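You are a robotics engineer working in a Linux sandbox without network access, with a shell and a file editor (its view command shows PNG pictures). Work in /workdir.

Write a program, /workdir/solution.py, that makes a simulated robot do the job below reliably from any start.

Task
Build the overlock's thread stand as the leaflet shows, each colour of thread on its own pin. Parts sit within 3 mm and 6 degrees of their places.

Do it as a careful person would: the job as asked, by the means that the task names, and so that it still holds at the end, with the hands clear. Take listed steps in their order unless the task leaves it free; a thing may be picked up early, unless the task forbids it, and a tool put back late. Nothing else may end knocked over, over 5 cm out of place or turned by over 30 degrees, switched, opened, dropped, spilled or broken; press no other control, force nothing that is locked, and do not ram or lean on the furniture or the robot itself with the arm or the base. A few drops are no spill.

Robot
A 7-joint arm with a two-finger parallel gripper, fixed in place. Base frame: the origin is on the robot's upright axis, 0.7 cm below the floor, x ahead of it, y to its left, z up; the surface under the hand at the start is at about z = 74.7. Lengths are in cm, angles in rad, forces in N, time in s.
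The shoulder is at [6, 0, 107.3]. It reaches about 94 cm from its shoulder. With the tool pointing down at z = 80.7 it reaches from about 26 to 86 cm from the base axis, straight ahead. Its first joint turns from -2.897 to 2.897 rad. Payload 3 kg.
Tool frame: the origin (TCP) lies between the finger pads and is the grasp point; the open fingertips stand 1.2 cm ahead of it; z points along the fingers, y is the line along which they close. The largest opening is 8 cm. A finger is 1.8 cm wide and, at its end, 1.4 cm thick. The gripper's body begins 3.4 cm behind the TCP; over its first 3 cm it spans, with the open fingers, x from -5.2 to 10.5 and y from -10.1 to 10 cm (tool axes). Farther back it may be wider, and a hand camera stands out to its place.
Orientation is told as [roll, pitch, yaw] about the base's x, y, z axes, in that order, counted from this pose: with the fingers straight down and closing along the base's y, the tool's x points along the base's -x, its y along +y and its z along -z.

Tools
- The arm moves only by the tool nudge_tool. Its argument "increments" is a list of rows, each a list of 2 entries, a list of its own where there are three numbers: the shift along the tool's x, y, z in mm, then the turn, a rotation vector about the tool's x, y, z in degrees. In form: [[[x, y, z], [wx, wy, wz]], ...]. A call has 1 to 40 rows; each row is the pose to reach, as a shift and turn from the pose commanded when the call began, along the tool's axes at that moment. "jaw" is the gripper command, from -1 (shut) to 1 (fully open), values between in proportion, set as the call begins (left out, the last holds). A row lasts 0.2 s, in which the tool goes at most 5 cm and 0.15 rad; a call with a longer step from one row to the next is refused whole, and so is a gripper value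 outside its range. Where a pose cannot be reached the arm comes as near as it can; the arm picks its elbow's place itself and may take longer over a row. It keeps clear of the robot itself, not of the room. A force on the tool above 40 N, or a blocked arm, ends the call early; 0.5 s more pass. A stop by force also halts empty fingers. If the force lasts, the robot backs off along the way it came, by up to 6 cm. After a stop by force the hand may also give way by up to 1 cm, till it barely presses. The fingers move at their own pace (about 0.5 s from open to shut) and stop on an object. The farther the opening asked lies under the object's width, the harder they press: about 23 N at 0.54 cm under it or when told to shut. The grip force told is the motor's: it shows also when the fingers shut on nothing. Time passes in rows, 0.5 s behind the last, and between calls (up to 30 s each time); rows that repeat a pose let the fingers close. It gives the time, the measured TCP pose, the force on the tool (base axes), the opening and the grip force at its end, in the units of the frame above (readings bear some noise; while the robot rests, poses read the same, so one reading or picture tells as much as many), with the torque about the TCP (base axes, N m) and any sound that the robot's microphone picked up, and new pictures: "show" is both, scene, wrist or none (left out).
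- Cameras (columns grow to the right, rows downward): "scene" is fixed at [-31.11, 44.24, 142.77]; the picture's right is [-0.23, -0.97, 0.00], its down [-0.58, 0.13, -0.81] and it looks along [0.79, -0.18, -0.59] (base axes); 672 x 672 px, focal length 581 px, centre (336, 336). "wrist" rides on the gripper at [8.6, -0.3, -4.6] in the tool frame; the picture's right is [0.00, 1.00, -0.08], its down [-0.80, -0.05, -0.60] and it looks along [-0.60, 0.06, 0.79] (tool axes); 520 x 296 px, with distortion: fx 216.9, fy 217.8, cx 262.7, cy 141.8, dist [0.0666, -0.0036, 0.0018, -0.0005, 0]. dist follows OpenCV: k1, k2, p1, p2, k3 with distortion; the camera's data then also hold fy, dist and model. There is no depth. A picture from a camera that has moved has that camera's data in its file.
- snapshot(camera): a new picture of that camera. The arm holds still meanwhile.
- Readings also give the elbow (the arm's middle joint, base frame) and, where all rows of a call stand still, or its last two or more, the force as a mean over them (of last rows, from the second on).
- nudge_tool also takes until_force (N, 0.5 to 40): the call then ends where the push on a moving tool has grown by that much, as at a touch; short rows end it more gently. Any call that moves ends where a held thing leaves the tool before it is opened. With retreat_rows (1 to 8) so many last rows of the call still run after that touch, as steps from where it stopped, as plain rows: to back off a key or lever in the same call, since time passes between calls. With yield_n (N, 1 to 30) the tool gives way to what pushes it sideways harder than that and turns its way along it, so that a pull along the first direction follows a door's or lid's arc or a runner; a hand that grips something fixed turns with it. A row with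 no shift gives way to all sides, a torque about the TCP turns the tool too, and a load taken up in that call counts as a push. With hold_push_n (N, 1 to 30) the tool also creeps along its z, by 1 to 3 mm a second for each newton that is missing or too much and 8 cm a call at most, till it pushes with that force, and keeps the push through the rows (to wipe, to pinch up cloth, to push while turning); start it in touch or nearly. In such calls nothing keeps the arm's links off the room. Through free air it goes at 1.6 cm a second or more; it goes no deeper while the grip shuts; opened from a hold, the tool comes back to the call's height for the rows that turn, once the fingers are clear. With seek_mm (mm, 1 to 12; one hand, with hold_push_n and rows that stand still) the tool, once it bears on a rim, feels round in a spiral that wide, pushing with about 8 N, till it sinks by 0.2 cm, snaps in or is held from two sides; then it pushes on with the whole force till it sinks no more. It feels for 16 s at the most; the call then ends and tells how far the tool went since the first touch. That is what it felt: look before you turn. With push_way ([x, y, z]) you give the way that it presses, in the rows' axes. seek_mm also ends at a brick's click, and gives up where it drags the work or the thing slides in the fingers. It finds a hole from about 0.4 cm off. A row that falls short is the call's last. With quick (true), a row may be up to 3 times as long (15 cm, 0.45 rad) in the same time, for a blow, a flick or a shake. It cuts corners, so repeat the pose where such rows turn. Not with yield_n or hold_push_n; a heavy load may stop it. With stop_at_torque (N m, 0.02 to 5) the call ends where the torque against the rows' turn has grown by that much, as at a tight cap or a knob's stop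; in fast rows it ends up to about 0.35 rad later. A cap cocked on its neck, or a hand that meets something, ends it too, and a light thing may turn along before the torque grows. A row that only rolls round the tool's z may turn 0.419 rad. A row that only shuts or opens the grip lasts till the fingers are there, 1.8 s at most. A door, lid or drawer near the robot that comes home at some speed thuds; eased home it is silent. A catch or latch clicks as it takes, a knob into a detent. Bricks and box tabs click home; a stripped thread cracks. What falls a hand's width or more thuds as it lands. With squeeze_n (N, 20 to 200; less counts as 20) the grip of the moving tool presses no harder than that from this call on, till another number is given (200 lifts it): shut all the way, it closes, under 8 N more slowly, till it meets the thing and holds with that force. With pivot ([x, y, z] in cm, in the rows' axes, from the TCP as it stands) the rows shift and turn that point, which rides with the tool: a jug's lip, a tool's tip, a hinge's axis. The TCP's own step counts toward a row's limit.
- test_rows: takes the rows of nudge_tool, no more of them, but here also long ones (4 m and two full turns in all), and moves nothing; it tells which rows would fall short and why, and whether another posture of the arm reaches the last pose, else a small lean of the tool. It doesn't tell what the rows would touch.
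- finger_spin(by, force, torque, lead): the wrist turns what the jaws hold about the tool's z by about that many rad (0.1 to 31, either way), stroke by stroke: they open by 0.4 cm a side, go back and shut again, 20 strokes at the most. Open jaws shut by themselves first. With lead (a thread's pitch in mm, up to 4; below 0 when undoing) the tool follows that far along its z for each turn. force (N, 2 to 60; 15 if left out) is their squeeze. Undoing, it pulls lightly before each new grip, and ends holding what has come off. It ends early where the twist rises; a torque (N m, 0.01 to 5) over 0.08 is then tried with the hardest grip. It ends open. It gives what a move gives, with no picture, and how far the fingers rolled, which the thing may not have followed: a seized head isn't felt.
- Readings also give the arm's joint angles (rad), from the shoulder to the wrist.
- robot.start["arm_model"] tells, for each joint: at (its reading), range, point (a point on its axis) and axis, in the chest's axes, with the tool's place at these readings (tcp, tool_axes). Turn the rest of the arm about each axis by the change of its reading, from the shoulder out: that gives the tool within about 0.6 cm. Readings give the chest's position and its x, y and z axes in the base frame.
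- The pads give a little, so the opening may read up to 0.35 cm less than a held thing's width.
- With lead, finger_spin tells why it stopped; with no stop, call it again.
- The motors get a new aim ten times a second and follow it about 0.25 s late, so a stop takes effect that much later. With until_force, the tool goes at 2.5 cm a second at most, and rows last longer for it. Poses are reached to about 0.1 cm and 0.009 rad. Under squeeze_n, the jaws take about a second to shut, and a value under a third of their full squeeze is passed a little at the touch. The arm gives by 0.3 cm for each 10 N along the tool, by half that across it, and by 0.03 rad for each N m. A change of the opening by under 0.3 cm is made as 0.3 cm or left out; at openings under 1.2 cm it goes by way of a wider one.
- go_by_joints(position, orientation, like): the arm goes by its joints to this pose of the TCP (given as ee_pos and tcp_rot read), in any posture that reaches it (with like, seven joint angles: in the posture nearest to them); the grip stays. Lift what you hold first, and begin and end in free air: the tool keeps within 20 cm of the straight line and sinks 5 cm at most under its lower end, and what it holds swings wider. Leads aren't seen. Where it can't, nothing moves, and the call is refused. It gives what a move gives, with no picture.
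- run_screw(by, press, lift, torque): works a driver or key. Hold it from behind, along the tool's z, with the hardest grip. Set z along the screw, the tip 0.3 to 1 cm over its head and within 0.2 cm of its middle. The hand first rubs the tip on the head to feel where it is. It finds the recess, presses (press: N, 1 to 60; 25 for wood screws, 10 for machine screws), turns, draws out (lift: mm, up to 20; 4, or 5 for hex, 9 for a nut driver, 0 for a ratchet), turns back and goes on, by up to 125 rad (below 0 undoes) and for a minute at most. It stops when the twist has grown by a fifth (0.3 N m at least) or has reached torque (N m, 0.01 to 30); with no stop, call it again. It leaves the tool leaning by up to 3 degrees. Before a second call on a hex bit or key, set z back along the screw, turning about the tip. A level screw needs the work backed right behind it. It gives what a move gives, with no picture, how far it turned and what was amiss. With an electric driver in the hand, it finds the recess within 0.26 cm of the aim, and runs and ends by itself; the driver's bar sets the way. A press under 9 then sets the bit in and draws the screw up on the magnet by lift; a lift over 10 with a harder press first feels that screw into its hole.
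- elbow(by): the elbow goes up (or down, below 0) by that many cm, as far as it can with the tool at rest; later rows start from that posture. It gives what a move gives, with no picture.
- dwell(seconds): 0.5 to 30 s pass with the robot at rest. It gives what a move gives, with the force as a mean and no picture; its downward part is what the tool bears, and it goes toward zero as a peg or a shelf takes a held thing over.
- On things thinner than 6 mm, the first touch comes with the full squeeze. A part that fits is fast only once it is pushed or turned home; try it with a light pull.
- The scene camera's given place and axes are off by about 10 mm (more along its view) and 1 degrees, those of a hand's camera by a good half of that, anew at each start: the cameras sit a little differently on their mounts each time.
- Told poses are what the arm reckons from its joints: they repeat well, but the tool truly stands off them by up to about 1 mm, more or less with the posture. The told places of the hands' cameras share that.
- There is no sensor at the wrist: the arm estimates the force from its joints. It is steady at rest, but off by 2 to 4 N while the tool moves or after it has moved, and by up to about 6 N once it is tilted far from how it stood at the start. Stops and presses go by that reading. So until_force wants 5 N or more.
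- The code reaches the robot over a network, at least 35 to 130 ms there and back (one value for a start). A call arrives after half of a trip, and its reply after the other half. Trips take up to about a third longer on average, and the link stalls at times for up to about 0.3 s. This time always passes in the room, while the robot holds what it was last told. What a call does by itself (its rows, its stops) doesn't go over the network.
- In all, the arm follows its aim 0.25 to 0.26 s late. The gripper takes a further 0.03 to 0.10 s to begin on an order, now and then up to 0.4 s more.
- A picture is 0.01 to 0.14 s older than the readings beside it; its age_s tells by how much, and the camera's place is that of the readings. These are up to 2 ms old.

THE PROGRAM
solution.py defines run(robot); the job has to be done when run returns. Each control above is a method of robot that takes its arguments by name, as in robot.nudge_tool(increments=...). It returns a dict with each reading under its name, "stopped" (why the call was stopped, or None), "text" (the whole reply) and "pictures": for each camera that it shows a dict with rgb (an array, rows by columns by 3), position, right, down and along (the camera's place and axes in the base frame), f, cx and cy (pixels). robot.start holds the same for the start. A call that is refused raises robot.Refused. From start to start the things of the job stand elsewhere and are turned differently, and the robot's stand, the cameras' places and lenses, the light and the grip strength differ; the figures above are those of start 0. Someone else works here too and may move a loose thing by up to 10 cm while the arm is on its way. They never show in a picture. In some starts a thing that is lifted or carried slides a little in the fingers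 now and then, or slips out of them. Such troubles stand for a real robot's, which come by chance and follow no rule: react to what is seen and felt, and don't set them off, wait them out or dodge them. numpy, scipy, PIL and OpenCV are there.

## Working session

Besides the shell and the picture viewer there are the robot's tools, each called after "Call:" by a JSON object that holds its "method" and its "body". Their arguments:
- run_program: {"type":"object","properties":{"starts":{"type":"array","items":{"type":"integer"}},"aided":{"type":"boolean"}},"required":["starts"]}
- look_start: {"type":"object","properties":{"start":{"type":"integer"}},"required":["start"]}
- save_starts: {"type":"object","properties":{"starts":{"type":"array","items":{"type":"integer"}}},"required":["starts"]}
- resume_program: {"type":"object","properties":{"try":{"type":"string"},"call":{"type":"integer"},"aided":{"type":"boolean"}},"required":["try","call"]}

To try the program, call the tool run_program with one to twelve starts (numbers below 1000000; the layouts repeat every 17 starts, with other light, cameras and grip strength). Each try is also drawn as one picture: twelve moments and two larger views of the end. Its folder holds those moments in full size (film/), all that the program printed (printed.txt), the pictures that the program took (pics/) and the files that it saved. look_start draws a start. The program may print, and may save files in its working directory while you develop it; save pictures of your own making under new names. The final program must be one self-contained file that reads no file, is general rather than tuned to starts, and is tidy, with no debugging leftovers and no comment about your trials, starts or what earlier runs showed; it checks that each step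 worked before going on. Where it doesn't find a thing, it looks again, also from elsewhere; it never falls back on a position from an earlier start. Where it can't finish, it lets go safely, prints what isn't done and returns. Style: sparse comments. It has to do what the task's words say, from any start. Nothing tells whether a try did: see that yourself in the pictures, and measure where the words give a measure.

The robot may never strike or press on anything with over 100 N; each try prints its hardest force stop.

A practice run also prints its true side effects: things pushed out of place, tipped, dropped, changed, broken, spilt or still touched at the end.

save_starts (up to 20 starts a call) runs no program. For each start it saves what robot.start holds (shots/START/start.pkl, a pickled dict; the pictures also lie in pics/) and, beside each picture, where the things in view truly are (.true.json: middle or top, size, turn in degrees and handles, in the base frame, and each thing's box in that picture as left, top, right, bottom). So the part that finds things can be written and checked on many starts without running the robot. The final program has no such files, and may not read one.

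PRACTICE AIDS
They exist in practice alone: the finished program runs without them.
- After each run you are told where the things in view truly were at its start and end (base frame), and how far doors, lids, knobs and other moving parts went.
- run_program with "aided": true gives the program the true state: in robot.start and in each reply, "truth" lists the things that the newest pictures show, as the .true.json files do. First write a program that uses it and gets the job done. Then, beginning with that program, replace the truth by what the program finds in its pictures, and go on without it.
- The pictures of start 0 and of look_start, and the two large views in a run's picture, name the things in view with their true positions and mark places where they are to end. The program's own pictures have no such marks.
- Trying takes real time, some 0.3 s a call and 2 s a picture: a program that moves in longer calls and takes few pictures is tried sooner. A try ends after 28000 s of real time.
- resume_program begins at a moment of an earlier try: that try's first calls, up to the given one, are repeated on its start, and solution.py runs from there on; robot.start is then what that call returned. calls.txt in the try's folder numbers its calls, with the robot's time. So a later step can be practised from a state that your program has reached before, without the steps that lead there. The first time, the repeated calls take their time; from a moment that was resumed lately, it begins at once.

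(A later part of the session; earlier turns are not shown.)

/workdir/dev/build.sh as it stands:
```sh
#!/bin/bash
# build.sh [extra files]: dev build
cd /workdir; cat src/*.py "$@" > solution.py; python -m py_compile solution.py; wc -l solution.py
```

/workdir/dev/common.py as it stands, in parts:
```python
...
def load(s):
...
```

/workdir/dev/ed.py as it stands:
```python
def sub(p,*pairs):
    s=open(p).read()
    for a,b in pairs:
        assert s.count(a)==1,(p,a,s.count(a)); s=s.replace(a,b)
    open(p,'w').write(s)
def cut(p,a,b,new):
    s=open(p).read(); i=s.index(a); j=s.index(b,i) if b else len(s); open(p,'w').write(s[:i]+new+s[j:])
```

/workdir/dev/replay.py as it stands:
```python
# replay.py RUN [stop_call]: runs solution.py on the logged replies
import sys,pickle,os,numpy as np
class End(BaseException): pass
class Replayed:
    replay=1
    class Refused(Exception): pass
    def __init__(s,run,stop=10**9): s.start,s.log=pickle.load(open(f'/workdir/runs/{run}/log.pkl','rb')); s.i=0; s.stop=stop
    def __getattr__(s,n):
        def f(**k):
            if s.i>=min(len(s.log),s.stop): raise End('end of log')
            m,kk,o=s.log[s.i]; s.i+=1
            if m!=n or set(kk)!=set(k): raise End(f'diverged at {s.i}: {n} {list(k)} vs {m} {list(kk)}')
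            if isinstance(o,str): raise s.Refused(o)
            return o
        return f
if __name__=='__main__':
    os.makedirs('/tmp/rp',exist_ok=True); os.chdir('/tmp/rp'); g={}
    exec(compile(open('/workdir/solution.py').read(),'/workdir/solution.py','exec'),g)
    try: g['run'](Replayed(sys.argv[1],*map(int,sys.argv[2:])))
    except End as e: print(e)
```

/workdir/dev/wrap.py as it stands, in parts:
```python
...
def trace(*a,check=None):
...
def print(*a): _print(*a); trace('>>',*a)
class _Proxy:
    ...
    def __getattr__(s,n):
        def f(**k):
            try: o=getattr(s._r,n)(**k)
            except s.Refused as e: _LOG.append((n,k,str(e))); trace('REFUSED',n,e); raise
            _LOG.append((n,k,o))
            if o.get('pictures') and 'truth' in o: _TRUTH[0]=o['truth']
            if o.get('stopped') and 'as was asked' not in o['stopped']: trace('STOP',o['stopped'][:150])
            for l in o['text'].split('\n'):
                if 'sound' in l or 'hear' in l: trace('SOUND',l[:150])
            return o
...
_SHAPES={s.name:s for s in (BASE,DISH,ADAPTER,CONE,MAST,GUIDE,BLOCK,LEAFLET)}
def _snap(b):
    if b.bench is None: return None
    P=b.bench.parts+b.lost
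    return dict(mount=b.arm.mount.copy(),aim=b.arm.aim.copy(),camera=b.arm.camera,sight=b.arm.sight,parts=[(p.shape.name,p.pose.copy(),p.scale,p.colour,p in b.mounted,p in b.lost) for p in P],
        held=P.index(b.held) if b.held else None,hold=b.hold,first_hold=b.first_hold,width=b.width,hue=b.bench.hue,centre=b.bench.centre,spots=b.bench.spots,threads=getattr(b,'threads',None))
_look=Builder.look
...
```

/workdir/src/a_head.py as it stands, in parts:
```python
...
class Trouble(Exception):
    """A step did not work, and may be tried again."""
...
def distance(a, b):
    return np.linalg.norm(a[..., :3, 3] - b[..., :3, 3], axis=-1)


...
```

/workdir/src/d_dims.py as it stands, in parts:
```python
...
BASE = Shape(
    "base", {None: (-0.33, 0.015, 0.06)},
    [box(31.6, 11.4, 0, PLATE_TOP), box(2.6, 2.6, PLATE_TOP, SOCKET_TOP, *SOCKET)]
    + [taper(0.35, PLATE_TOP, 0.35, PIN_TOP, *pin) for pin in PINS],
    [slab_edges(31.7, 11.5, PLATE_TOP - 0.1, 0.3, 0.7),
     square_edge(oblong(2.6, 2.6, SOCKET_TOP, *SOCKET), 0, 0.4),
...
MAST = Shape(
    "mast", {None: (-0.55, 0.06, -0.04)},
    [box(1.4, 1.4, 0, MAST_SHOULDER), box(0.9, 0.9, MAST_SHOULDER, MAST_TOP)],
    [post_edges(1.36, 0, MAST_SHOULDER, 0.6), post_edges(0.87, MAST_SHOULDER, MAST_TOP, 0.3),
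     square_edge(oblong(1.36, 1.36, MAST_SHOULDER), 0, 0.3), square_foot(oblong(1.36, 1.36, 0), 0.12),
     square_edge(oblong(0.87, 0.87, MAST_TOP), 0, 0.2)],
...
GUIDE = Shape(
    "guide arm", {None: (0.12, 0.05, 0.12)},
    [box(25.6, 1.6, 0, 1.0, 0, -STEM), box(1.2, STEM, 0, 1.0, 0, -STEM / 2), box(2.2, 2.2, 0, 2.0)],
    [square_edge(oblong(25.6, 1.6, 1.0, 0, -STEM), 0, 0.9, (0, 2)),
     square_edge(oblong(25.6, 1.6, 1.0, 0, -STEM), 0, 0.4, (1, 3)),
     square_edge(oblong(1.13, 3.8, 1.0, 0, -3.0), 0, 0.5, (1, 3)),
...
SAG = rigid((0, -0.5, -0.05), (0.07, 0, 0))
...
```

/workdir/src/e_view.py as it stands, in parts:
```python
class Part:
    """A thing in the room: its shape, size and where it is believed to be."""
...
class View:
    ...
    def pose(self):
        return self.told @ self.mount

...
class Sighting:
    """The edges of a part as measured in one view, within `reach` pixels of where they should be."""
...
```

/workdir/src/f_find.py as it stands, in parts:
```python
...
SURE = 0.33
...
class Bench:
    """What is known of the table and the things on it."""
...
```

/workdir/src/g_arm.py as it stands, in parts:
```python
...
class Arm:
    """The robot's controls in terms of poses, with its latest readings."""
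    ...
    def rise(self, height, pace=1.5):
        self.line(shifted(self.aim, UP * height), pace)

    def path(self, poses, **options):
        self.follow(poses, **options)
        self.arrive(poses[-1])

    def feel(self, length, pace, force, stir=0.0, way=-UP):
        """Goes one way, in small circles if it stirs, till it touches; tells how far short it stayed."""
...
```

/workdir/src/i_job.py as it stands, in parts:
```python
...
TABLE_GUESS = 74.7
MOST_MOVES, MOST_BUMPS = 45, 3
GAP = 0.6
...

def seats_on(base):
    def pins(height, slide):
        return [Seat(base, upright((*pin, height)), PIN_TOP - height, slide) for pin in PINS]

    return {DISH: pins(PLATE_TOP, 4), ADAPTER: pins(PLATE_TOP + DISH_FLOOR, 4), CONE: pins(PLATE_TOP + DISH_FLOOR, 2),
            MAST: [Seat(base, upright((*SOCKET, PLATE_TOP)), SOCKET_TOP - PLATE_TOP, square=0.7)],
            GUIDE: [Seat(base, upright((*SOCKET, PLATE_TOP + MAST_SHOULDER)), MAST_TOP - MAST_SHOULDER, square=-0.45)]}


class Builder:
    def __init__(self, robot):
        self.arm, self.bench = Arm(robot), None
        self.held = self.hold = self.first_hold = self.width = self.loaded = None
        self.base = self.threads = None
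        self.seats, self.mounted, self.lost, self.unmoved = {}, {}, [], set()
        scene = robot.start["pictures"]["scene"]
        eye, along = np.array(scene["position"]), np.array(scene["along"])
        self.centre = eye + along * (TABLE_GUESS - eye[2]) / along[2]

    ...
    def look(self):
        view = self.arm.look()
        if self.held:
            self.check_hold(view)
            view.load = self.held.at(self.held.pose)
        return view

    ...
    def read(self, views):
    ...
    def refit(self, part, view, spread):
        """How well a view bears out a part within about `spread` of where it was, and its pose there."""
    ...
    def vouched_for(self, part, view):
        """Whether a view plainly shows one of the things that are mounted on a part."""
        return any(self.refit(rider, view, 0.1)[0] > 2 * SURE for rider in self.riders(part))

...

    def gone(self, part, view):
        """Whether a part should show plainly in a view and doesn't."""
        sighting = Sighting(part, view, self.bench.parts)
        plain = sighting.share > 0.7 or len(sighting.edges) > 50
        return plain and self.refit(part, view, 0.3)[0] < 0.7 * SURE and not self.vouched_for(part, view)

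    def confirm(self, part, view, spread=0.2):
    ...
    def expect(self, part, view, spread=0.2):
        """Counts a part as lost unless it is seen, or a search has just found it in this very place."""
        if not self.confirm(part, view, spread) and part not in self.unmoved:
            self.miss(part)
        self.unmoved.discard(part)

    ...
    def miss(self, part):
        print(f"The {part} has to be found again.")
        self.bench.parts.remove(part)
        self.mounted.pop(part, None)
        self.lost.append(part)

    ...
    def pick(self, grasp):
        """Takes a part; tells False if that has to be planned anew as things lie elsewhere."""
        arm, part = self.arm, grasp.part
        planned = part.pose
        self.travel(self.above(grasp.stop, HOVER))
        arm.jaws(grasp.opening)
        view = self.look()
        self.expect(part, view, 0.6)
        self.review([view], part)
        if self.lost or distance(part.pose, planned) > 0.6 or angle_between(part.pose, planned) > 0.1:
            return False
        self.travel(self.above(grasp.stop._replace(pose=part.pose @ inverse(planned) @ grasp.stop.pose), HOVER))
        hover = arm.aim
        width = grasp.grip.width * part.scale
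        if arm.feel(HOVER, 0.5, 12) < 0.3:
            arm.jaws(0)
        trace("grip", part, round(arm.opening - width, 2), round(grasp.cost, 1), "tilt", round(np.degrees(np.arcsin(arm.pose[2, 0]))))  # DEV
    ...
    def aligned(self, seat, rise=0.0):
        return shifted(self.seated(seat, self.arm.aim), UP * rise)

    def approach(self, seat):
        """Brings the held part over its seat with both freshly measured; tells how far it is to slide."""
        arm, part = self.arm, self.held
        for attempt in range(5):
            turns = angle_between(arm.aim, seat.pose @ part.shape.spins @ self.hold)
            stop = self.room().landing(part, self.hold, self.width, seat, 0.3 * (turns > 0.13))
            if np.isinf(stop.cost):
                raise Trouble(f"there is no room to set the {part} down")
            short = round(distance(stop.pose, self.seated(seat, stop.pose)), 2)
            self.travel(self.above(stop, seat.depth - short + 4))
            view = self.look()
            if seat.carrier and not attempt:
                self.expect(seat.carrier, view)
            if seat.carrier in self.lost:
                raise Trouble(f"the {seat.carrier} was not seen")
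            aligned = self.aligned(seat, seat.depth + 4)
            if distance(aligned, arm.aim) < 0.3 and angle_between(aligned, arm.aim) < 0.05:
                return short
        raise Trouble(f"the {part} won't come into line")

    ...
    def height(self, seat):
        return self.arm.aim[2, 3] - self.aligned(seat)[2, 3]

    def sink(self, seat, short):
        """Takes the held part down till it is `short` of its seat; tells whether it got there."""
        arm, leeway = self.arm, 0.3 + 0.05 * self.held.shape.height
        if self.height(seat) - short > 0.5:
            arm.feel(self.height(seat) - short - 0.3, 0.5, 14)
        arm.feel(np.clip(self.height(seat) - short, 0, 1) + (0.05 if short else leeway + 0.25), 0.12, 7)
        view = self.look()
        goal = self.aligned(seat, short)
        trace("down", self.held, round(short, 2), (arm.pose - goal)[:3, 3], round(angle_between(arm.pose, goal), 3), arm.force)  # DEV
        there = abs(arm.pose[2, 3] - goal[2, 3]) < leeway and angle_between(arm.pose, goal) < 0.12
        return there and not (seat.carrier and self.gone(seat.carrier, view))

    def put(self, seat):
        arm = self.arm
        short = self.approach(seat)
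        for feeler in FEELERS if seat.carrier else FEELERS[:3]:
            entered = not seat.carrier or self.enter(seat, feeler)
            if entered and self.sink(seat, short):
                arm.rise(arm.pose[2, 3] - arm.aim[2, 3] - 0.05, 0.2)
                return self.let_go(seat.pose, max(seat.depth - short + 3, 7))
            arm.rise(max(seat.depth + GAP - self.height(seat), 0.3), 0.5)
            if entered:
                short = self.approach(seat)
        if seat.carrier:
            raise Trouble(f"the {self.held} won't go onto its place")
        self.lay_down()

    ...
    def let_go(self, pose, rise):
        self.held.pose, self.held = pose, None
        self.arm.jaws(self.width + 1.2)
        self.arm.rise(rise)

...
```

```bash
cd /workdir && python - <<'EOF'
import sys; sys.path.insert(0,'dev')
from ed import sub
sub('src/i_job.py',
("MOST_MOVES, MOST_BUMPS = 45, 3","MOST_MOVES, MOST_BUMPS, MOST_MISFITS = 45, 3, 3"),
("""        self.base = self.threads = None
""","""        self.base, self.threads, self.misfits = None, None, 0
"""),
("""            if seat.carrier and not attempt:
                self.expect(seat.carrier, view)
            if seat.carrier in self.lost:
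                raise Trouble(f"the {seat.carrier} was not seen")
""","""            for bearer in self.bearers(seat) if seat.carrier and not attempt else ():
                self.expect(bearer, view)
                if bearer in self.lost:
                    raise Trouble(f"the {bearer} was not seen")
"""),
("""    def approach(self, seat):
""","""    def bearers(self, seat):
        \"\"\"A seat's carrier, and the part that was last mounted at that place.\"\"\"
        beneath = [part for part in self.mounted if np.linalg.norm((part.pose - seat.pose)[:2, 3]) < 2]
        return [seat.carrier, *beneath[-1:]]

    def approach(self, seat):
"""),
("""        view = self.look()
        goal = self.aligned(seat, short)
""","""        if self.held.shape is GUIDE and seat.carrier:
            self.press_home(seat)
        view = self.look()
        goal = self.aligned(seat, short)
"""),
("""    def sink(self, seat, short):
""","""    def press_home(self, seat):
        \"\"\"A hub that is a little askew binds on its tenon: it takes a firm push, and maybe some stirring.\"\"\"
        arm = self.arm
        for stir in (0, 0.15, 0.3):
            arm.feel(max(self.height(seat) + 1.8, 0.6), 0.08, 22, stir)
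            if arm.pose[2, 3] - self.aligned(seat)[2, 3] < 0.2:
                break

    def sink(self, seat, short):
"""),
("""            raise Trouble(f"the {self.held} won't go onto its place")
""","""            self.misfits += 1
            raise (DeadEnd if self.misfits > MOST_MISFITS else Trouble)(f"the {self.held} won't go onto its place")
"""))
EOF
bash dev/build.sh dev/wrap.py; grep -n '^SURE' src/*.py; ls -d runs/026_*; free -m | head -2
cat > dev/rpall.sh <<'EOF'
# rpall.sh RUN... : replays into /tmp/rp_RUN
for r in "$@"; do echo $r; done | xargs -P2 -I{} sh -c 'sed "s#/tmp/rp#/tmp/rp_{}#g" /workdir/dev/replay.py > /tmp/replay_{}.py; OMP_NUM_THREADS=1 python /tmp/replay_{}.py {} | tail -1'
EOF
timeout 570 bash dev/rpall.sh $(cd runs; ls -d 026_* | head -6)
```

```text
2081 solution.py
src/f_find.py:5:SURE = 0.33
runs/026_start129
runs/026_start138
runs/026_start139
runs/026_start140
runs/026_start141
runs/026_start142
runs/026_start143
runs/026_start144
runs/026_start145
runs/026_start146
runs/026_start147
runs/026_start148
               total        used        free      shared  buff/cache   available
Mem:            3984         401        3574          13         265        3583
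diverged at 281: nudge_tool ['increments'] vs nudge_tool ['increments', 'until_force']
diverged at 409: nudge_tool ['increments', 'until_force'] vs nudge_tool ['increments', 'show']
diverged at 411: nudge_tool ['increments', 'until_force'] vs nudge_tool ['increments', 'show']
diverged at 367: nudge_tool ['increments'] vs nudge_tool ['increments', 'until_force']
diverged at 418: nudge_tool ['increments', 'until_force'] vs nudge_tool ['increments', 'show']
diverged at 242: nudge_tool ['increments', 'jaw'] vs nudge_tool ['increments', 'until_force']
```

```bash
cd /workdir && cat > dev/bear.py <<'EOF'
import glob,re,collections,sys
C=collections.defaultdict(list)
for f in sorted(glob.glob(sys.argv[1])):
    L=open(f).read().split('\n')
    for i,l in enumerate(L):
        m=re.match(r'(\d+) seen base',l)
        if not m: continue
        same=[x for x in L[i+1:i+20] if x.startswith(m[1]+' seen')]
        held=[x for x in L[max(0,i-3):i] if x.startswith(m[1]+' hold')]
        down=[x for x in L[max(0,i-3):i] if x.startswith(m[1]+' down')]
        if same and held and not down and 'hold dish' not in held[0]:
            k=re.match(r'\d+ seen (.*?) (-?[\d.]+) \[',same[-1]); C[k[1]].append(float(k[2]))
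for k,v in C.items(): print(k,sorted(v))
EOF
python dev/bear.py '/tmp/rp_026*/log.txt'; for s in 129 140 142; do tail -6 /tmp/rp_026_start$s/log.txt | cut -c1-170; done
```

```text
dish [0.81, 0.81, 0.83, 0.83, 0.83, 0.83, 0.83, 0.83, 0.84, 0.85, 0.85, 0.85, 0.86, 0.86, 0.86, 0.86, 0.86, 0.86, 0.87, 0.87, 0.88, 0.88, 0.88]
adapter [0.0, 0.0, 0.63, 0.64, 0.65, 0.66, 0.67, 0.71, 0.73, 0.73, 0.74, 0.76, 0.85, 0.86, 0.86, 0.87, 0.9]
mast [0.79, 0.81, 0.81]
272 seen red cone 0.85 [-0.03  0.02] | err [ 0.01 -0.02 -0.03] tilt 0.0/0
275 grip red cone 0.05 6.7 tilt 33
280 hold red cone 0.75 0.75 53 0.54  0 | err [ 0.06 -0.04 -0.02] tilt 0.2/0
280 seen base 0.47 [-0.09  0.  ] | err [-0.03 -0.02 -0.01] tilt 0.0/0 yaw 0.5
280 seen adapter 0.0 [0. 0.] | err [ 0.04 -0.05 -0.03] tilt 0.0/0
280 real 33 cpu 32
358 seen white cone 0.66 [-0.06 -0.06] | err [ 0.03 -0.18  0.01] tilt 94.0/94
361 grip white cone -0.04 6.6 tilt -19
366 hold white cone 0.57 0.57 32 0.33  0 | err [ 0.01 -0.09  0.04] tilt 0.2/0
366 seen base 0.51 [-0.03 -0.02] | err [ 0.09 -0.25  0.  ] tilt 0.0/0 yaw -0.5
366 seen adapter 0.0 [0. 0.] | err [ 0.03 -0.13  0.01] tilt 0.0/0
366 real 60 cpu 59
226 seen base 0.59 [0.01 0.01] | err [ 0.08 -0.02  0.02] tilt 0.0/0 yaw -0.2
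230 seen adapter 0.87 [-0.07  0.04] | err [-0.01  0.04  0.01] tilt 0.0/0
235 seen adapter 0.9 [-0.   -0.05] | err [ 0.02  0.02 -0.01] tilt 0.0/0
238 grip adapter -0.04 3.2 tilt 0
241 >> TROUBLE the arm was held up
241 real 33 cpu 32
```

```bash
cd /workdir && python - <<'EOF'
import sys; sys.path.insert(0,'dev')
from ed import sub
sub('src/i_job.py',
("""            for bearer in self.bearers(seat) if seat.carrier and not attempt else ():
""","""            for bearer in self.bearers(seat, view) if seat.carrier and not attempt else ():
"""),
("""    def bearers(self, seat):
        \"\"\"A seat's carrier, and the part that was last mounted at that place.\"\"\"
        beneath = [part for part in self.mounted if np.linalg.norm((part.pose - seat.pose)[:2, 3]) < 2]
        return [seat.carrier, *beneath[-1:]]
""","""    def bearers(self, seat, view):
        \"\"\"A seat's carrier, and the part that was last mounted at that place if the view should show it.\"\"\"
        beneath = [part for part in self.mounted if np.linalg.norm((part.pose - seat.pose)[:2, 3]) < 2]
        return [seat.carrier] + [part for part in beneath[-1:] if self.in_sight(part, view)]
"""),
("""    def gone(self, part, view):
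        \"\"\"Whether a part should show plainly in a view and doesn't.\"\"\"
        sighting = Sighting(part, view, self.bench.parts)
        plain = sighting.share > 0.7 or len(sighting.edges) > 50
        return plain and self.refit(part, view, 0.3)[0] < 0.7 * SURE and not self.vouched_for(part, view)
""","""    def in_sight(self, part, view):
        sighting = Sighting(part, view, self.bench.parts)
        return sighting.share > 0.7 or len(sighting.edges) > 50

    def gone(self, part, view):
        \"\"\"Whether a part should show plainly in a view and doesn't.\"\"\"
        faint = self.in_sight(part, view) and self.refit(part, view, 0.3)[0] < 0.7 * SURE
        return faint and not self.vouched_for(part, view)
"""))
EOF
bash dev/build.sh dev/wrap.py; sed -n '/^class Bench/,$p' src/f_find.py
```

```text
2084 solution.py
class Bench:
    """What is known of the table and the things on it."""

    REACH = 72

    def __init__(self, views, centre):
        self.hue, self.centre, self.scale, self.parts = table_hue(views, centre), centre.copy(), 1.0, []
        kinds = [(DISH, None, 4), (ADAPTER, None, 4)] + [(CONE, colour, 1) for colour in THREADS]
        for slide in (10, 5):
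            survey = self.survey(views)
            marks = [part for shape, colour, count in kinds for score, part in
                     survey.search(Part(shape, np.eye(4), self.scale, colour), [0], count) if score > 0.3]
            if len(marks) < 4:
                raise Trouble("the parts are not to be seen")
            self.calibrate(marks, views, slide)

    @property
    def table(self):
        return self.centre[2]

    def calibrate(self, marks, views, slide):
        calibrate(marks, views, slide)
        self.centre[2], self.scale = marks[0].pose[2, 3], marks[0].scale

    def survey(self, views, around=None, reach=REACH):
        return Survey(views, self.hue, self.centre if around is None else np.append(around[:2], self.table), reach)

    def all(self, shape):
        return [part for part in self.parts if part.shape is shape]

    def dropped(self, part):
        return part.at(shifted(part.pose, UP * (self.table + 0.7 - part.bottom())))

    def credit(self, part, views, **options):
        """Fits a part and tells how well the views bear it out; over SURE it is there."""
        edges = fit(part, views, self.parts, **options)
        return edges * (1 if part.shape in DRAB else min(colour_match(part, views, self.hue, self.parts) / 0.55, 1))

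    def add(self, parts, count):
        """Adds the first so many of some parts that have room, and gives them."""
        found = []
        for part in parts:
            if len(found) < count and not overlap(part, self.parts):
                self.parts.append(part)
                found.append(part)
        return found

    def find(self, survey, sought, count=1):
        """Adds the likeliest parts of a kind that stand on the table and are not known yet."""
        matches = []
        for score, part in survey.places(sought, np.eye(4), count + 4):
            credit = self.credit(part, best_views(part, survey.views), slide=6)
            if credit > SURE and credit * score > 0.1:
                matches.append((credit * score, part))
        return self.add(ranked(matches), count)

    def guesses(self, survey, sought):
        """Copies of a part where it may have fallen, each with whether it would rest on the table alone."""
        if sought.shape is MAST:
            yield from ((mast, False) for mast in survey.masts(sought))
            return
        for rest in sought.shape.rests:
            yield from ((part, True) for _, part in survey.places(sought, rest, 6, True))
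        leans = [*sought.shape.rests, rigid(turn=(0, 0.75, 0))] if sought.shape.grips else []
        for rest, rise in itertools.product(leans, (1.2, 3.5, 6)):
            yield from ((part, False) for _, part in survey.places(sought, shifted(rest, UP * rise), 6, True))

    def rests(self, part):
        """Whether a part rests on the table with one of its sides."""
        tilts = np.arccos(np.clip([pose[2, 2] for pose in (part.pose, *part.shape.rests)], -1, 1))
        return abs(part.bottom() - self.table) < 0.6 and abs(tilts[1:] - tilts[0]).min() < 0.15

    def borne(self, part):
        """Whether a part could lie so: on one of its sides, or else against another thing."""
        return self.rests(part) or part.bottom() > self.table - 0.6 and bool(part.neighbours(self.parts, 2))

    def openings(self, part):
        """The shifts over the table that would give a part more room; the best comes first."""
        others = [other for other in self.parts if other is not part]
        things, table = KDTree(np.vstack([other.cloud() for other in others])[:, :2]), KDTree(self.spots[:, :2])

        def room(points):
            ground = points[:, :2]
            too_far = np.maximum(np.linalg.norm(ground, axis=1) - EASY_REACH, 0)
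            return np.mean(np.minimum(things.query(ground)[0], 8) - table.query(ground)[0] - too_far)

        core, gains = part.world(part.shape.core), []
        for way in carry(upright((0, 0, 0), np.arctan2(*part.pose[1::-1, 2])), circle(1, 0)):
            for length in range(1, 13):
                if any(other.contains(core + way * length).any() for other in others):
                    break
                gain = room(core + way * length) - room(core) - 0.03 * length
                if length % 3 == 0 and gain > 0:
                    gains.append((gain, way * length))
        return ranked(gains)

    def weigh(self, part, flat, survey):
        """Fits a fallen part, and tells how well the survey bears it out."""
        if overlap(part, self.all(part.shape)):
            return 0.0
        views = best_views(part, survey.views, 6)
        for slide in (8, 4, 0):
            options = {} if flat else {"freedom": ANY_WAY, "frame": part.centred()}
            credit = self.credit(part, views, slide=slide, **options)
            if credit < 0.2:
                return 0.0
        if part.shape.turns > 1 and not part.stands():
            part.pose = levelled(part.pose)
        fixed = [other for other in self.parts if other.shape is part.shape or not other.shape.grips]
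        shown = sum(Sighting(part, view, self.parts).share for view in views)
        if shown < 1.2 or overlap(part, fixed) or not self.borne(part):
            return 0.0
        return credit * (1 if flat else 0.7 if part.shape in DRAB else 0.88)

    def find_fallen(self, survey, sought, guesses=()):
        """Copies of a part, lying any way and on anything, that the survey bears out; the best comes first."""
        matches, guesses, best = [], [*guesses, *self.guesses(survey, sought)], 0.2
        while guesses:
            credits = [self.weigh(part, flat, survey) for part, flat in guesses]
            matches += [(credit, part) for credit, (part, _) in zip(credits, guesses) if credit > SURE]
            if max(credits) < best + 0.02:
                break
            best, (part, flat) = max(credits), guesses[np.argmax(credits)]
            guesses = [(part.nudged(rigid(UP * shift)), flat and not part.stands()) for shift in (-0.9, 0.9)]
            turns = [*circle(0.3, 0, count=4)] + [(0, np.pi, 0)] * (len(part.shape.rests) > 1 and not part.stands())
            guesses += [(part.nudged(rigid(turn=turn)), False) for turn in turns if part.shape.grips]
        for credit, part in sorted(matches, key=lambda match: -match[0])[:1]:  # DEV
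            trace("found", part, part.middle(), round(credit, 2), len(matches), check=part)  # DEV
        return ranked(matches)

    def find_mast(self, views):
        """Adds the mast if it stands in its block, upright or leaning on the hole's walls."""
        matches = []
        for block, x, y in itertools.product(self.all(BLOCK), (0, -0.08, 0.08), (0, -0.08, 0.08)):
            mast = Part(MAST, block.pose @ rigid(UP * BLOCK_FLOOR * self.scale, (x, y, 0)), self.scale)
            leans = bool(x or y)
            freedom = (0.1, 0.1, 0, 0.02 * leans, 0.02 * leans, 0.05, 0)
            credit = self.credit(mast, best_views(mast, views), freedom=freedom, slide=4 * leans) - 0.1 * leans
            if credit > SURE:
                matches.append((credit, mast))
        self.parts += ranked(matches)[:1]
        return ranked(matches)[:1]

    def find_again(self, part, survey, riders):
        """The pose of a lost part, if the survey shows it; its riders have gone with it."""
        trial = copy.copy(self)
        trial.parts = [other for other in self.parts if other not in riders]
        if part.shape is MAST:
            block = self.all(BLOCK)[0]
            trial.parts.remove(block)
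            if trial.credit(block.at(block.pose), best_views(block, survey.views)) < SURE:
                block.pose = (trial.find(survey, block) or [block])[0].pose
            trial.parts = list(self.parts)
            for mast in trial.find_mast(survey.views):
                return mast.pose
        guesses = [(part.at(part.pose), part.shape is BASE)]
        if part.shape is not BASE:
            guesses.append((self.dropped(part), False))
        return next((found.pose for found in trial.find_fallen(survey, part, guesses)), None)

    def fit_leaflet(self, front, scale, views):
        """The best leaflet, with its credit, whose edge toward the robot has its middle about at `front`."""
        best = (0.0, None)
        for _ in range(4):
            matches = []
            for (aside, growth), yaw in itertools.product(((0, 0), (-1, -1), (-1, 1), (1, -1), (1, 1)), (0, np.pi)):
                size = scale + 0.045 * growth
                leaflet = Part(LEAFLET, front @ upright((0.9 * aside, 9.5 * size, 0), yaw), size)
                credit = fit(leaflet, best_views(leaflet, views, 6), self.parts, (3, 3, 0, 0, 0, 0.1, 0.02),
                             slide=7 if best[1] else 14)
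                matches.append((credit * (abs(leaflet.scale - 1) < 0.15), leaflet, yaw))
            credit, leaflet, yaw = max(matches, key=lambda match: match[0])
            if credit < max(best[0] + 0.01, 0.3):
                break
            best, scale = (credit, leaflet), leaflet.scale
            front = leaflet.pose @ inverse(upright((0, 9.5 * scale, 0), yaw))
        return best

    def find_leaflets(self, survey, facing):
        """Finds the leaflets afresh, by the edge that they turn to the robot."""
        self.parts = [part for part in self.parts if part.shape is not LEAFLET]
        yaws = facing + np.arange(-0.9, 0.9, 0.04)
        fronts = survey.search(Part(LEAFLET, np.eye(4)), yaws, 8, False, [box(41.6, 4, 0, 0.4, 0, 2)], np.inf)
        matches = [self.fit_leaflet(front.pose, 1.0, survey.views) for _, front in fronts]
        self.add(ranked([match for match in matches if match[0] > 0.45]), len(matches))

    def take_stock(self, views, facing):
        """Finds everything afresh, and tells what is missing."""
        self.parts, missing = [], []
        survey = self.survey(views)
        for shape, count in ((BASE, 1), (GUIDE, 1), (BLOCK, 1), (MAST, 1), (DISH, 4), (ADAPTER, 4), (CONE, 1)):
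            for colour in shape.tones:
                sought = Part(shape, None, self.scale, colour)
                found = self.find_mast(views) if shape is MAST else self.find(survey, sought, count)
                if len(found) < count:
                    found += self.add(self.find_fallen(survey, sought), count - len(found))
                missing += [sought] * (count - len(found))
        self.find_leaflets(survey, facing)
        inside = ndimage.distance_transform_edt(ndimage.binary_fill_holes(survey.bare > 0.5)) * survey.CELL
        self.spots = survey.grid[::5, ::5][inside[::5, ::5] > 7]
        return missing
```

Call:
{"method": "run_program", "body": {"starts": [165,168], "aided": true}}

```text
start 165: the program ran to its end; ended at 729 s after 396 calls; force stops 0; side effects: none; picture: runs/031_start165/film.png
truly, at the start (base frame, cm): thread stand base middle [13.9, 76.4, 77.3], turned 148.0 degrees; cone dish middle [3.6, 58.4, 73.9], turned -43.0 degrees; cone adapter middle [22.7, 39.0, 75.3], turned -16.0 degrees; overlock cone middle [39.5, 62.9, 77.9], turned 86.0 degrees; cone dish middle [-6.0, 80.3, 73.9], turned 50.0 degrees; cone adapter middle [6.8, 68.0, 75.3], turned 49.0 degrees; overlock cone middle [61.4, 52.1, 77.9], turned 22.0 degrees; cone dish middle [-7.4, 58.1, 73.9], turned 91.0 degrees; cone adapter middle [14.0, 43.7, 75.3], turned 159.0 degrees; overlock cone middle [38.3, 55.0, 77.9], turned 28.0 degrees; cone dish middle [-2.8, 71.5, 73.9], turned -153.0 degrees; cone adapter middle [21.7, 47.8, 75.3], turned 14.0 degrees; overlock cone middle [63.8, 33.9, 77.9], turned -115.0 degrees; square mast middle [49.5, 49.9, 84.0], turned 55.0 degrees; thread guide arm middle [23.2, 57.8, 74.4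], turned -40.0 degrees
truly, at the end (base frame, cm): thread stand base middle [13.9, 76.4, 77.3], turned 148.0 degrees; cone dish middle [23.9, 72.1, 75.2], turned -48.0 degrees; overlock cone middle [24.0, 72.1, 79.5], turned -100.0 degrees; cone dish middle [5.7, 83.7, 75.2], turned 111.0 degrees; overlock cone middle [17.7, 75.9, 79.5], turned 19.0 degrees; cone dish middle [17.9, 75.9, 75.2], turned 89.0 degrees; overlock cone middle [11.7, 79.8, 79.5], turned -140.0 degrees; cone dish middle [11.8, 79.8, 75.2], turned -155.0 degrees; overlock cone middle [5.7, 83.7, 79.5], turned -69.0 degrees; square mast middle [12.1, 73.6, 84.6], turned 58.0 degrees; thread guide arm middle [13.6, 75.9, 93.1], turned 148.0 degrees
The leaflet shows: yellow, red, blue, white
The thread stand is built.

start 168: the program ran to its end; ended at 869 s after 452 calls; force stops 0; side effects: none; picture: runs/031_start168/film.png
truly, at the start (base frame, cm): thread stand base middle [52.6, 59.8, 77.5], turned -25.0 degrees; cone dish middle [23.9, 75.4, 74.1], turned 177.0 degrees; cone adapter middle [31.6, 48.3, 75.5], turned 45.0 degrees; overlock cone middle [49.7, 31.0, 78.0], turned -56.0 degrees; cone dish middle [28.2, 64.5, 74.1], turned -165.0 degrees; cone adapter middle [59.9, 37.8, 75.5], turned -147.0 degrees; overlock cone middle [81.2, 44.2, 78.0], turned -46.0 degrees; cone dish middle [21.7, 54.6, 74.1], turned -25.0 degrees; cone adapter middle [50.0, 18.4, 75.5], turned 146.0 degrees; overlock cone middle [59.4, 28.1, 78.0], turned 57.0 degrees; cone dish middle [24.5, 40.3, 74.1], turned 90.0 degrees; cone adapter middle [59.3, 13.7, 75.5], turned 37.0 degrees; overlock cone middle [36.1, 41.7, 78.0], turned 99.0 degrees; square mast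 middle [66.2, 32.4, 84.2], turned 120.0 degrees; thread guide arm middle [46.6, 48.6, 74.5], turned -29.0 degrees
truly, at the end (base frame, cm): thread stand base middle [52.6, 59.8, 77.5], turned -25.0 degrees; cone dish middle [55.2, 56.7, 75.4], turned -178.0 degrees; overlock cone middle [42.1, 62.8, 79.7], turned -51.0 degrees; cone dish middle [48.6, 59.7, 75.4], turned -160.0 degrees; overlock cone middle [48.5, 59.7, 79.7], turned -27.0 degrees; cone dish middle [61.8, 53.6, 75.4], turned -14.0 degrees; overlock cone middle [55.1, 56.8, 79.7], turned 137.0 degrees; cone dish middle [42.0, 62.7, 75.4], turned 96.0 degrees; overlock cone middle [61.8, 53.8, 79.7], turned -90.0 degrees; square mast middle [54.0, 62.8, 84.8], turned -115.0 degrees; thread guide arm middle [52.8, 60.3, 93.4], turned -25.0 degrees
The leaflet shows: yellow, blue, red, white
The dish has slipped out.
The dish has to be found again.
The dish has to be found again.
The thread stand is built.
```

```bash
cd /workdir && tail -22 runs/031_start165/log.txt | cut -c1-150 && cat > dev/res.py <<'EOF'


def _explore(b):
    S=_pickle.load(open('/workdir/runs/031_start165/states.pkl','rb'))
    s=next(s for k,s in sorted(S.items()) if s and s['held'] is not None and s['parts'][s['held']][0]=='guide arm')
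    bench=Bench.__new__(Bench); bench.hue,bench.centre,bench.spots=s['hue'],s['centre'],s['spots']
    bench.parts=[Part(_SHAPES[n],p,sc,c) for n,p,sc,c,m,l in s['parts']]; bench.scale=bench.parts[0].scale
    b.bench,b.base,b.threads=bench,bench.all(BASE)[0],s['threads']; b.arm.mount[:]=s['mount']
    b.seats=seats=seats_on(b.base); globals()['seats_on']=lambda base:seats
    for shape in STEPS:
        for p,r in zip(bench.parts,s['parts']):
            if r[4] and p.shape is shape: b.mounted[p]=min(seats[shape],key=lambda t:distance(t.pose,p.pose))
    b.held,b.hold,b.first_hold,b.width,b.loaded=bench.parts[s['held']],s['hold'],s['first_hold'],s['width'],True
    seat=seats[GUIDE][0]; g=b.held
    if b.height(seat)<1.5:
        ok=b.sink(seat,0); print('sink',ok)
        b.arm.rise(b.arm.pose[2,3]-b.arm.aim[2,3]-0.05,0.2); b.let_go(seat.pose@SAG,7); b.mounted[g]=seat
    else:
        try: b.put(seat)
        except Trouble as t: print('trouble',t)
Builder.explore=_explore
_init=Arm.__init__
def _ini(a,robot):
    if 'wrist' not in robot.start.get('pictures',{}):
        robot.start={**robot.start,'pictures':robot.nudge_tool(increments=[[[0,0,0],[0,0,0]]],show='both')['pictures']}
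    _init(a,robot)
    robot.start['pictures'].setdefault('scene',robot.start['pictures']['wrist'])
Arm.__init__=_ini
EOF
bash dev/build.sh dev/wrap.py dev/res.py
```

```text
360 down mast 0.0 [ 0.    0.07 -0.05] 0.002 [-0.8 -0.3 -0.9]
360 seen base 0.64 [-0.02  0.03] | err [-0.09 -0.07 -0.  ] tilt 0.0/0 yaw -0.6
364 seen mast 0.68 [-0.    0.08] | err [-0.03  0.01 -0.1 ] tilt 0.0/0 yaw 0.2
370 seen guide arm 0.78 [-0.01 -0.  ] | err [-0.11 -0.01 -0.06] tilt 0.0/0 yaw 0.1
372 grip guide arm -0.03 3.2 tilt 0
378 hold guide arm 0.67 0.67 32 0.19  0 | err [ 0.03  0.02 -0.09] tilt 0.1/0 yaw -0.3
378 seen base 0.65 [-0.05  0.05] | err [-0.12 -0.05 -0.  ] tilt 0.0/0 yaw -0.6
378 seen mast 0.72 [ 0.01 -0.09] | err [-0.07 -0.02 -0.1 ] tilt 0.0/0 yaw -0.3
380 hold guide arm 0.7 0.7 32 0.19  0 | err [ 0.02  0.02 -0.05] tilt 0.2/0 yaw -0.3
382 lean [ 0.98  0.22 -0.  ] 0.3 [-0.7 -0.9  3. ] False
384 enter guide arm 0.02 [ 1.   0.  -1.1] [0. 0. 0.]
389 hold guide arm 0.51 0.51 32 0.19  0 | err [ 0.    0.01 -0.1 ] tilt 0.4/0 yaw -0.5
389 down guide arm 0.0 [ 0.02 -0.02 -0.1 ] 0.007 [ 0.7  0.8 -0.2]
389 seen base 0.64 [ 0.03 -0.01] | err [-0.09 -0.05 -0.  ] tilt 0.0/0 yaw -0.6
393 seen guide arm 0.71 [0.07 0.03] | err [-0.05  0.03 -0.05] tilt 4.0/4 yaw -0.3
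395 seen blue cone 0.71 [ 0.08 -0.29] | err [ 0.   -0.37 -0.03] tilt 0.0/0
395 seen white cone 0.68 [ 0.03 -0.02] | err [-0.04 -0.04 -0.03] tilt 0.0/0
395 seen yellow cone 0.87 [ 0.08 -0.01] | err [-0.06 -0.06 -0.03] tilt 0.0/0
395 seen red cone 0.81 [ 0.04 -0.05] | err [-0.01 -0.06 -0.03] tilt 0.0/0
395 seen guide arm 0.76 [ 0.01 -0.02] | err [-0.03  0.01 -0.05] tilt 4.0/4 yaw -0.4
395 >> The thread stand is built.
396 real 574 cpu 40
2112 solution.py
```

Call:
{"method": "resume_program", "body": {"try": "028_start165", "call": 421, "aided": true}}

```text
start 165: the program ran to its end; ended at 817 s after 10 calls; force stops 0; side effects: none; picture: runs/032_start165/film.png
truly, at the start (base frame, cm): thread stand base middle [13.9, 76.4, 77.3], turned 148.0 degrees; cone dish middle [3.6, 58.4, 73.9], turned -43.0 degrees; cone adapter middle [22.7, 39.0, 75.3], turned -16.0 degrees; overlock cone middle [39.5, 62.9, 77.9], turned 86.0 degrees; cone dish middle [-6.0, 80.3, 73.9], turned 50.0 degrees; cone adapter middle [6.8, 68.0, 75.3], turned 49.0 degrees; overlock cone middle [61.4, 52.1, 77.9], turned 22.0 degrees; cone dish middle [-7.4, 58.1, 73.9], turned 91.0 degrees; cone adapter middle [14.0, 43.7, 75.3], turned 159.0 degrees; overlock cone middle [38.3, 55.0, 77.9], turned 28.0 degrees; cone dish middle [-2.8, 71.5, 73.9], turned -153.0 degrees; cone adapter middle [21.7, 47.8, 75.3], turned 14.0 degrees; overlock cone middle [63.8, 33.9, 77.9], turned -115.0 degrees; square mast middle [49.5, 49.9, 84.0], turned 55.0 degrees; thread guide arm middle [23.2, 57.8, 74.4], turned -40.0 degrees
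truly, at the end (base frame, cm): thread stand base middle [13.9, 76.4, 77.3], turned 148.0 degrees; cone dish middle [24.0, 72.1, 75.2], turned -42.0 degrees; overlock cone middle [23.9, 72.1, 79.5], turned -100.0 degrees; cone dish middle [5.7, 83.7, 75.2], turned 109.0 degrees; overlock cone middle [17.7, 75.9, 79.5], turned 19.0 degrees; cone dish middle [17.8, 76.0, 75.2], turned 89.0 degrees; overlock cone middle [11.8, 79.8, 79.5], turned -140.0 degrees; cone dish middle [11.8, 79.8, 75.2], turned -155.0 degrees; overlock cone middle [5.7, 83.7, 79.5], turned -58.0 degrees; square mast middle [12.1, 73.6, 84.6], turned 58.0 degrees; thread guide arm middle [13.6, 75.9, 93.1], turned 148.0 degrees
sink True
The leaflet shows: yellow, red, blue, white
The thread stand is built.
```

Call:
{"method": "resume_program", "body": {"try": "028_start165", "call": 423, "aided": true}}

```text
start 165: the program ran to its end; ended at 1848 s after 518 calls; force stops 0; side effects: none; picture: runs/033_start165/film.png
truly, at the start (base frame, cm): thread stand base middle [13.9, 76.4, 77.3], turned 148.0 degrees; cone dish middle [3.6, 58.4, 73.9], turned -43.0 degrees; cone adapter middle [22.7, 39.0, 75.3], turned -16.0 degrees; overlock cone middle [39.5, 62.9, 77.9], turned 86.0 degrees; cone dish middle [-6.0, 80.3, 73.9], turned 50.0 degrees; cone adapter middle [6.8, 68.0, 75.3], turned 49.0 degrees; overlock cone middle [61.4, 52.1, 77.9], turned 22.0 degrees; cone dish middle [-7.4, 58.1, 73.9], turned 91.0 degrees; cone adapter middle [14.0, 43.7, 75.3], turned 159.0 degrees; overlock cone middle [38.3, 55.0, 77.9], turned 28.0 degrees; cone dish middle [-2.8, 71.5, 73.9], turned -153.0 degrees; cone adapter middle [21.7, 47.8, 75.3], turned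 14.0 degrees; overlock cone middle [63.8, 33.9, 77.9], turned -115.0 degrees; square mast middle [49.5, 49.9, 84.0], turned 55.0 degrees; thread guide arm middle [23.2, 57.8, 74.4], turned -40.0 degrees
truly, at the end (base frame, cm): thread stand base middle [13.9, 76.4, 77.3], turned 148.0 degrees; cone dish middle [24.0, 72.1, 75.2], turned -42.0 degrees; overlock cone middle [23.9, 72.1, 79.5], turned -100.0 degrees; cone dish middle [5.7, 83.7, 75.2], turned 109.0 degrees; overlock cone middle [17.7, 75.9, 79.5], turned 19.0 degrees; cone dish middle [17.8, 76.0, 75.2], turned 89.0 degrees; overlock cone middle [11.8, 79.8, 79.5], turned -140.0 degrees; cone dish middle [11.8, 79.8, 75.2], turned -155.0 degrees; overlock cone middle [5.7, 83.7, 79.5], turned -58.0 degrees; square mast middle [12.1, 73.6, 84.6], turned 58.0 degrees; thread guide arm middle [13.6, 75.9, 93.1], turned 148.0 degrees
trouble the guide arm won't go onto its place
The leaflet shows: yellow, red, blue, white
The mast has to be found again.
Trying again, as the mast was not seen.
The mast has slipped out.
The mast has to be found again.
The guide arm has slipped out.
The guide arm has to be found again.
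The thread stand is built.
```

```bash
cd /workdir && cat runs/032_start165/log.txt | cut -c1-150 | head -8; grep -E 'mast|>>|grip' runs/033_start165/log.txt | grep -v 'hold mast' | cut -c1-160 | head -70
```

```text
4 hold guide arm 0.67 0.67 25 0.15  0 | err [0.08 0.04 0.03] tilt 1.5/2 yaw -0.5
4 down guide arm 0 [ 0.04  0.36 -0.12] 0.026 [-0.3  0.4  1.8]
4 seen base 0.62 [-0.03  0.02] | err [-0.1  -0.08 -0.  ] tilt 0.0/0 yaw -0.6
4 >> sink True
7 >> The leaflet shows: yellow, red, blue, white
9 seen yellow cone 0.88 [-0.07  0.07] | err [-0.06 -0.03 -0.03] tilt 0.0/0
9 seen red cone 0.86 [-0.03  0.  ] | err [-0.03 -0.06 -0.03] tilt 0.0/0
9 seen blue cone 0.71 [ 0.11 -0.36] | err [-0.03 -0.5  -0.03] tilt 0.0/0
3 seen mast 0.36 [-0.05  0.02] | err [-3.12 -5.36  7.9 ] tilt 0.0/106 yaw 2.3
19 seen mast 0.38 [ 0.   -0.03] | err [-3.12 -5.36  7.9 ] tilt 0.0/106 yaw 2.5
35 seen mast 0.35 [-0.03  0.  ] | err [-3.15 -5.34  7.9 ] tilt 0.0/106 yaw 1.6
51 seen mast 0.38 [ 0.03 -0.02] | err [-3.11 -5.38  7.9 ] tilt 0.0/106 yaw 1.9
67 seen mast 0.39 [0.   0.04] | err [-3.12 -5.34  7.9 ] tilt 0.0/106 yaw 2.5
83 seen mast 0.4 [-0.04 -0.04] | err [-3.14 -5.37  7.9 ] tilt 0.0/106 yaw 1.8
99 seen mast 0.34 [0.   0.03] | err [-3.14 -5.33  7.9 ] tilt 0.0/106 yaw 1.6
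115 seen mast 0.37 [-0.01 -0.02] | err [-3.14 -5.39  7.9 ] tilt 0.0/106 yaw 1.4
131 seen mast 0.38 [ 0.04 -0.02] | err [-3.12 -5.4   7.9 ] tilt 0.0/106 yaw 2.6
147 seen mast 0.39 [-0.03  0.02] | err [-3.13 -5.36  7.9 ] tilt 0.0/106 yaw 1.3
163 seen mast 0.39 [ 0.02 -0.01] | err [-3.13 -5.38  7.9 ] tilt 0.0/106 yaw 1.9
179 seen mast 0.37 [0.02 0.01] | err [-3.08 -5.37  7.9 ] tilt 0.0/106 yaw 1.6
195 seen mast 0.42 [0.03 0.04] | err [-3.08 -5.37  7.9 ] tilt 0.0/106 yaw 1.5
211 seen mast 0.44 [-0.04 -0.09] | err [-3.11 -5.44  7.9 ] tilt 0.0/106 yaw 2.0
211 >> trouble the guide arm won't go onto its place
211 >> The leaflet shows: yellow, red, blue, white
228 grip guide arm -0.03 1.9 tilt 0
233 seen mast 0.38 [-0.05 -0.03] | err [-3.15 -5.47  7.9 ] tilt 0.0/106 yaw 2.0
249 seen mast 0.37 [-0.    0.01] | err [-3.16 -5.45  7.9 ] tilt 0.0/106 yaw 2.3
265 seen mast 0.33 [0.01 0.04] | err [-3.16 -5.4   7.9 ] tilt 0.0/106 yaw 3.3
281 seen mast 0.36 [ 0.01 -0.03] | err [-3.15 -5.42  7.9 ] tilt 0.0/106 yaw 1.9
297 seen mast 0.38 [-0.01  0.03] | err [-3.15 -5.4   7.9 ] tilt 0.0/106 yaw 2.5
313 seen mast 0.36 [-0.02 -0.02] | err [-3.18 -5.43  7.9 ] tilt 0.0/106 yaw 2.2
329 seen mast 0.34 [-0.01 -0.02] | err [-3.21 -5.45  7.9 ] tilt 0.0/106 yaw 2.4
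345 seen mast 0.33 [0.03 0.01] | err [-3.17 -5.41  7.9 ] tilt 0.0/106 yaw 2.1
361 seen mast 0.32 [-0.03 -0.  ] | err [-3.19 -5.42  7.9 ] tilt 0.0/106 yaw 2.9
363 seen mast 0.24 [0.51 0.21] | err [-2.66 -5.2   7.9 ] tilt 0.0/106 yaw 3.1
365 seen mast 0.1 [ 0.01 -0.04] | err [-3.16 -5.45  7.9 ] tilt 0.0/106 yaw 0.6
365 >> The mast has to be found again.
365 >> TROUBLE the mast was not seen
366 >> Trying again, as the mast was not seen.
385 found mast [14.86 78.87 76.53] 0.54 5 | err [-0.04  0.17 -0.07] tilt 105.2/106 yaw 2.4
393 found mast [14.87 78.73 76.46] 0.5 7 | err [-0.03  0.03 -0.14] tilt 106.3/106 yaw 2.6
399 seen mast 0.83 [-0.01 -0.04] | err [-0.03 -0.01 -0.14] tilt 106.3/106 yaw 2.6
402 grip mast 0.01 16.4 tilt 30
410 down mast 0.93 [0.03 0.   0.02] 0.005 [-2.1 -0.4 -2.3]
414 seen mast 0.81 [ 0.09 -0.06] | err [-0.  -0.1 -0. ] tilt 90.0/90 yaw 9.5
419 seen mast 0.52 [-0.02 -0.02] | err [-0.01 -0.08 -0.  ] tilt 90.0/90 yaw 1.3
422 grip mast -0.06 8.2 tilt -15
423 >> TROUBLE the arm was held up
424 >> The mast has slipped out.
426 >> The mast has to be found again.
433 found mast [22.24 48.42 74.13] 0.55 9 | err [0.04 0.12 0.03] tilt 90.7/90 yaw -0.4
441 found mast [22.16 48.3  74.06] 0.55 7 | err [-0.04  0.   -0.04] tilt 90.0/90 yaw -0.3
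446 seen mast 0.54 [-0.01 -0.04] | err [-0.04 -0.01 -0.04] tilt 90.0/90 yaw -0.1
449 grip mast -0.06 8.2 tilt -15
460 enter mast 0.04 [ 3.2 -0.2 -1.2] [0. 0. 0.]
464 down mast 0.0 [-0.07  0.01 -0.  ] 0.002 [ 1.3  0.5 -0.3]
468 seen mast 0.57 [0.09 0.01] | err [-0.14  0.01 -0.1 ] tilt 0.0/0 yaw 4.2
476 grip guide arm -0.03 1.9 tilt 0
477 >> TROUBLE the arm was held up
478 >> The guide arm has slipped out.
480 >> The guide arm has to be found again.
494 grip guide arm -0.03 1.9 tilt 0
500 seen mast 0.7 [-0.05 -0.02] | err [-0.11 -0.04 -0.1 ] tilt 0.0/0 yaw -0.3
517 >> The thread stand is built.
```

```bash
cd /workdir && python - <<'EOF'
import sys; sys.path.insert(0,'dev')
from ed import sub
sub('src/i_job.py',
("""            if arm.pose[2, 3] - self.aligned(seat)[2, 3] < 0.2:
                break
""","""            height = arm.pose[2, 3] - self.aligned(seat)[2, 3]
            trace("pressed", stir, round(height, 2), arm.force, bool(arm.stopped))  # DEV
            if height < -1.3:
                self.miss(self.bench.all(MAST)[0])
                raise Trouble("the mast was not felt")
            if height < 0.2:
                break
"""))
EOF
bash dev/build.sh dev/wrap.py dev/res.py
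```

```text
2117 solution.py
```

Call:
{"method": "resume_program", "body": {"try": "028_start165", "call": 423, "aided": true}}

```text
start 165: the program ran to its end; ended at 1058 s after 119 calls; force stops 0; side effects: none; picture: runs/034_start165/film.png
truly, at the start (base frame, cm): thread stand base middle [13.9, 76.4, 77.3], turned 148.0 degrees; cone dish middle [3.6, 58.4, 73.9], turned -43.0 degrees; cone adapter middle [22.7, 39.0, 75.3], turned -16.0 degrees; overlock cone middle [39.5, 62.9, 77.9], turned 86.0 degrees; cone dish middle [-6.0, 80.3, 73.9], turned 50.0 degrees; cone adapter middle [6.8, 68.0, 75.3], turned 49.0 degrees; overlock cone middle [61.4, 52.1, 77.9], turned 22.0 degrees; cone dish middle [-7.4, 58.1, 73.9], turned 91.0 degrees; cone adapter middle [14.0, 43.7, 75.3], turned 159.0 degrees; overlock cone middle [38.3, 55.0, 77.9], turned 28.0 degrees; cone dish middle [-2.8, 71.5, 73.9], turned -153.0 degrees; cone adapter middle [21.7, 47.8, 75.3], turned 14.0 degrees; overlock cone middle [63.8, 33.9, 77.9], turned -115.0 degrees; square mast middle [49.5, 49.9, 84.0], turned 55.0 degrees; thread guide arm middle [23.2, 57.8, 74.4], turned -40.0 degrees
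truly, at the end (base frame, cm): thread stand base middle [13.9, 76.4, 77.3], turned 148.0 degrees; cone dish middle [24.0, 72.1, 75.2], turned -42.0 degrees; overlock cone middle [23.9, 72.1, 79.5], turned -100.0 degrees; cone dish middle [5.7, 83.7, 75.2], turned 109.0 degrees; overlock cone middle [17.7, 75.9, 79.5], turned 19.0 degrees; cone dish middle [17.8, 76.0, 75.2], turned 89.0 degrees; overlock cone middle [11.8, 79.8, 79.5], turned -140.0 degrees; cone dish middle [11.8, 79.8, 75.2], turned -155.0 degrees; overlock cone middle [5.7, 83.7, 79.5], turned -58.0 degrees; square mast middle [12.1, 73.5, 84.6], turned 148.0 degrees; thread guide arm middle [13.6, 75.9, 93.1], turned 148.0 degrees
The mast has to be found again.
trouble the mast was not felt
The leaflet shows: yellow, red, blue, white
The thread stand is built.
```

```bash
cd /workdir && grep -E 'pressed|>>|grip' runs/034_start165/log.txt | cut -c1-140; bash dev/build.sh dev/wrap.py; cp -r src bak/src_c9b; df -h /workdir | tail -1
```

```text
13 pressed 0 -1.82 [ 0.  -0.8 -1. ] False
13 >> The mast has to be found again.
13 >> trouble the mast was not felt
13 >> The leaflet shows: yellow, red, blue, white
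49 grip mast 0.01 16.4 tilt 30
69 grip mast -0.06 8.2 tilt -15
96 grip guide arm -0.03 1.9 tilt 0
111 pressed 0 -0.05 [-0.3  0.5  1.6] True
118 >> The thread stand is built.
2089 solution.py
/dev/vda        252G   13G   69G  16% /
```

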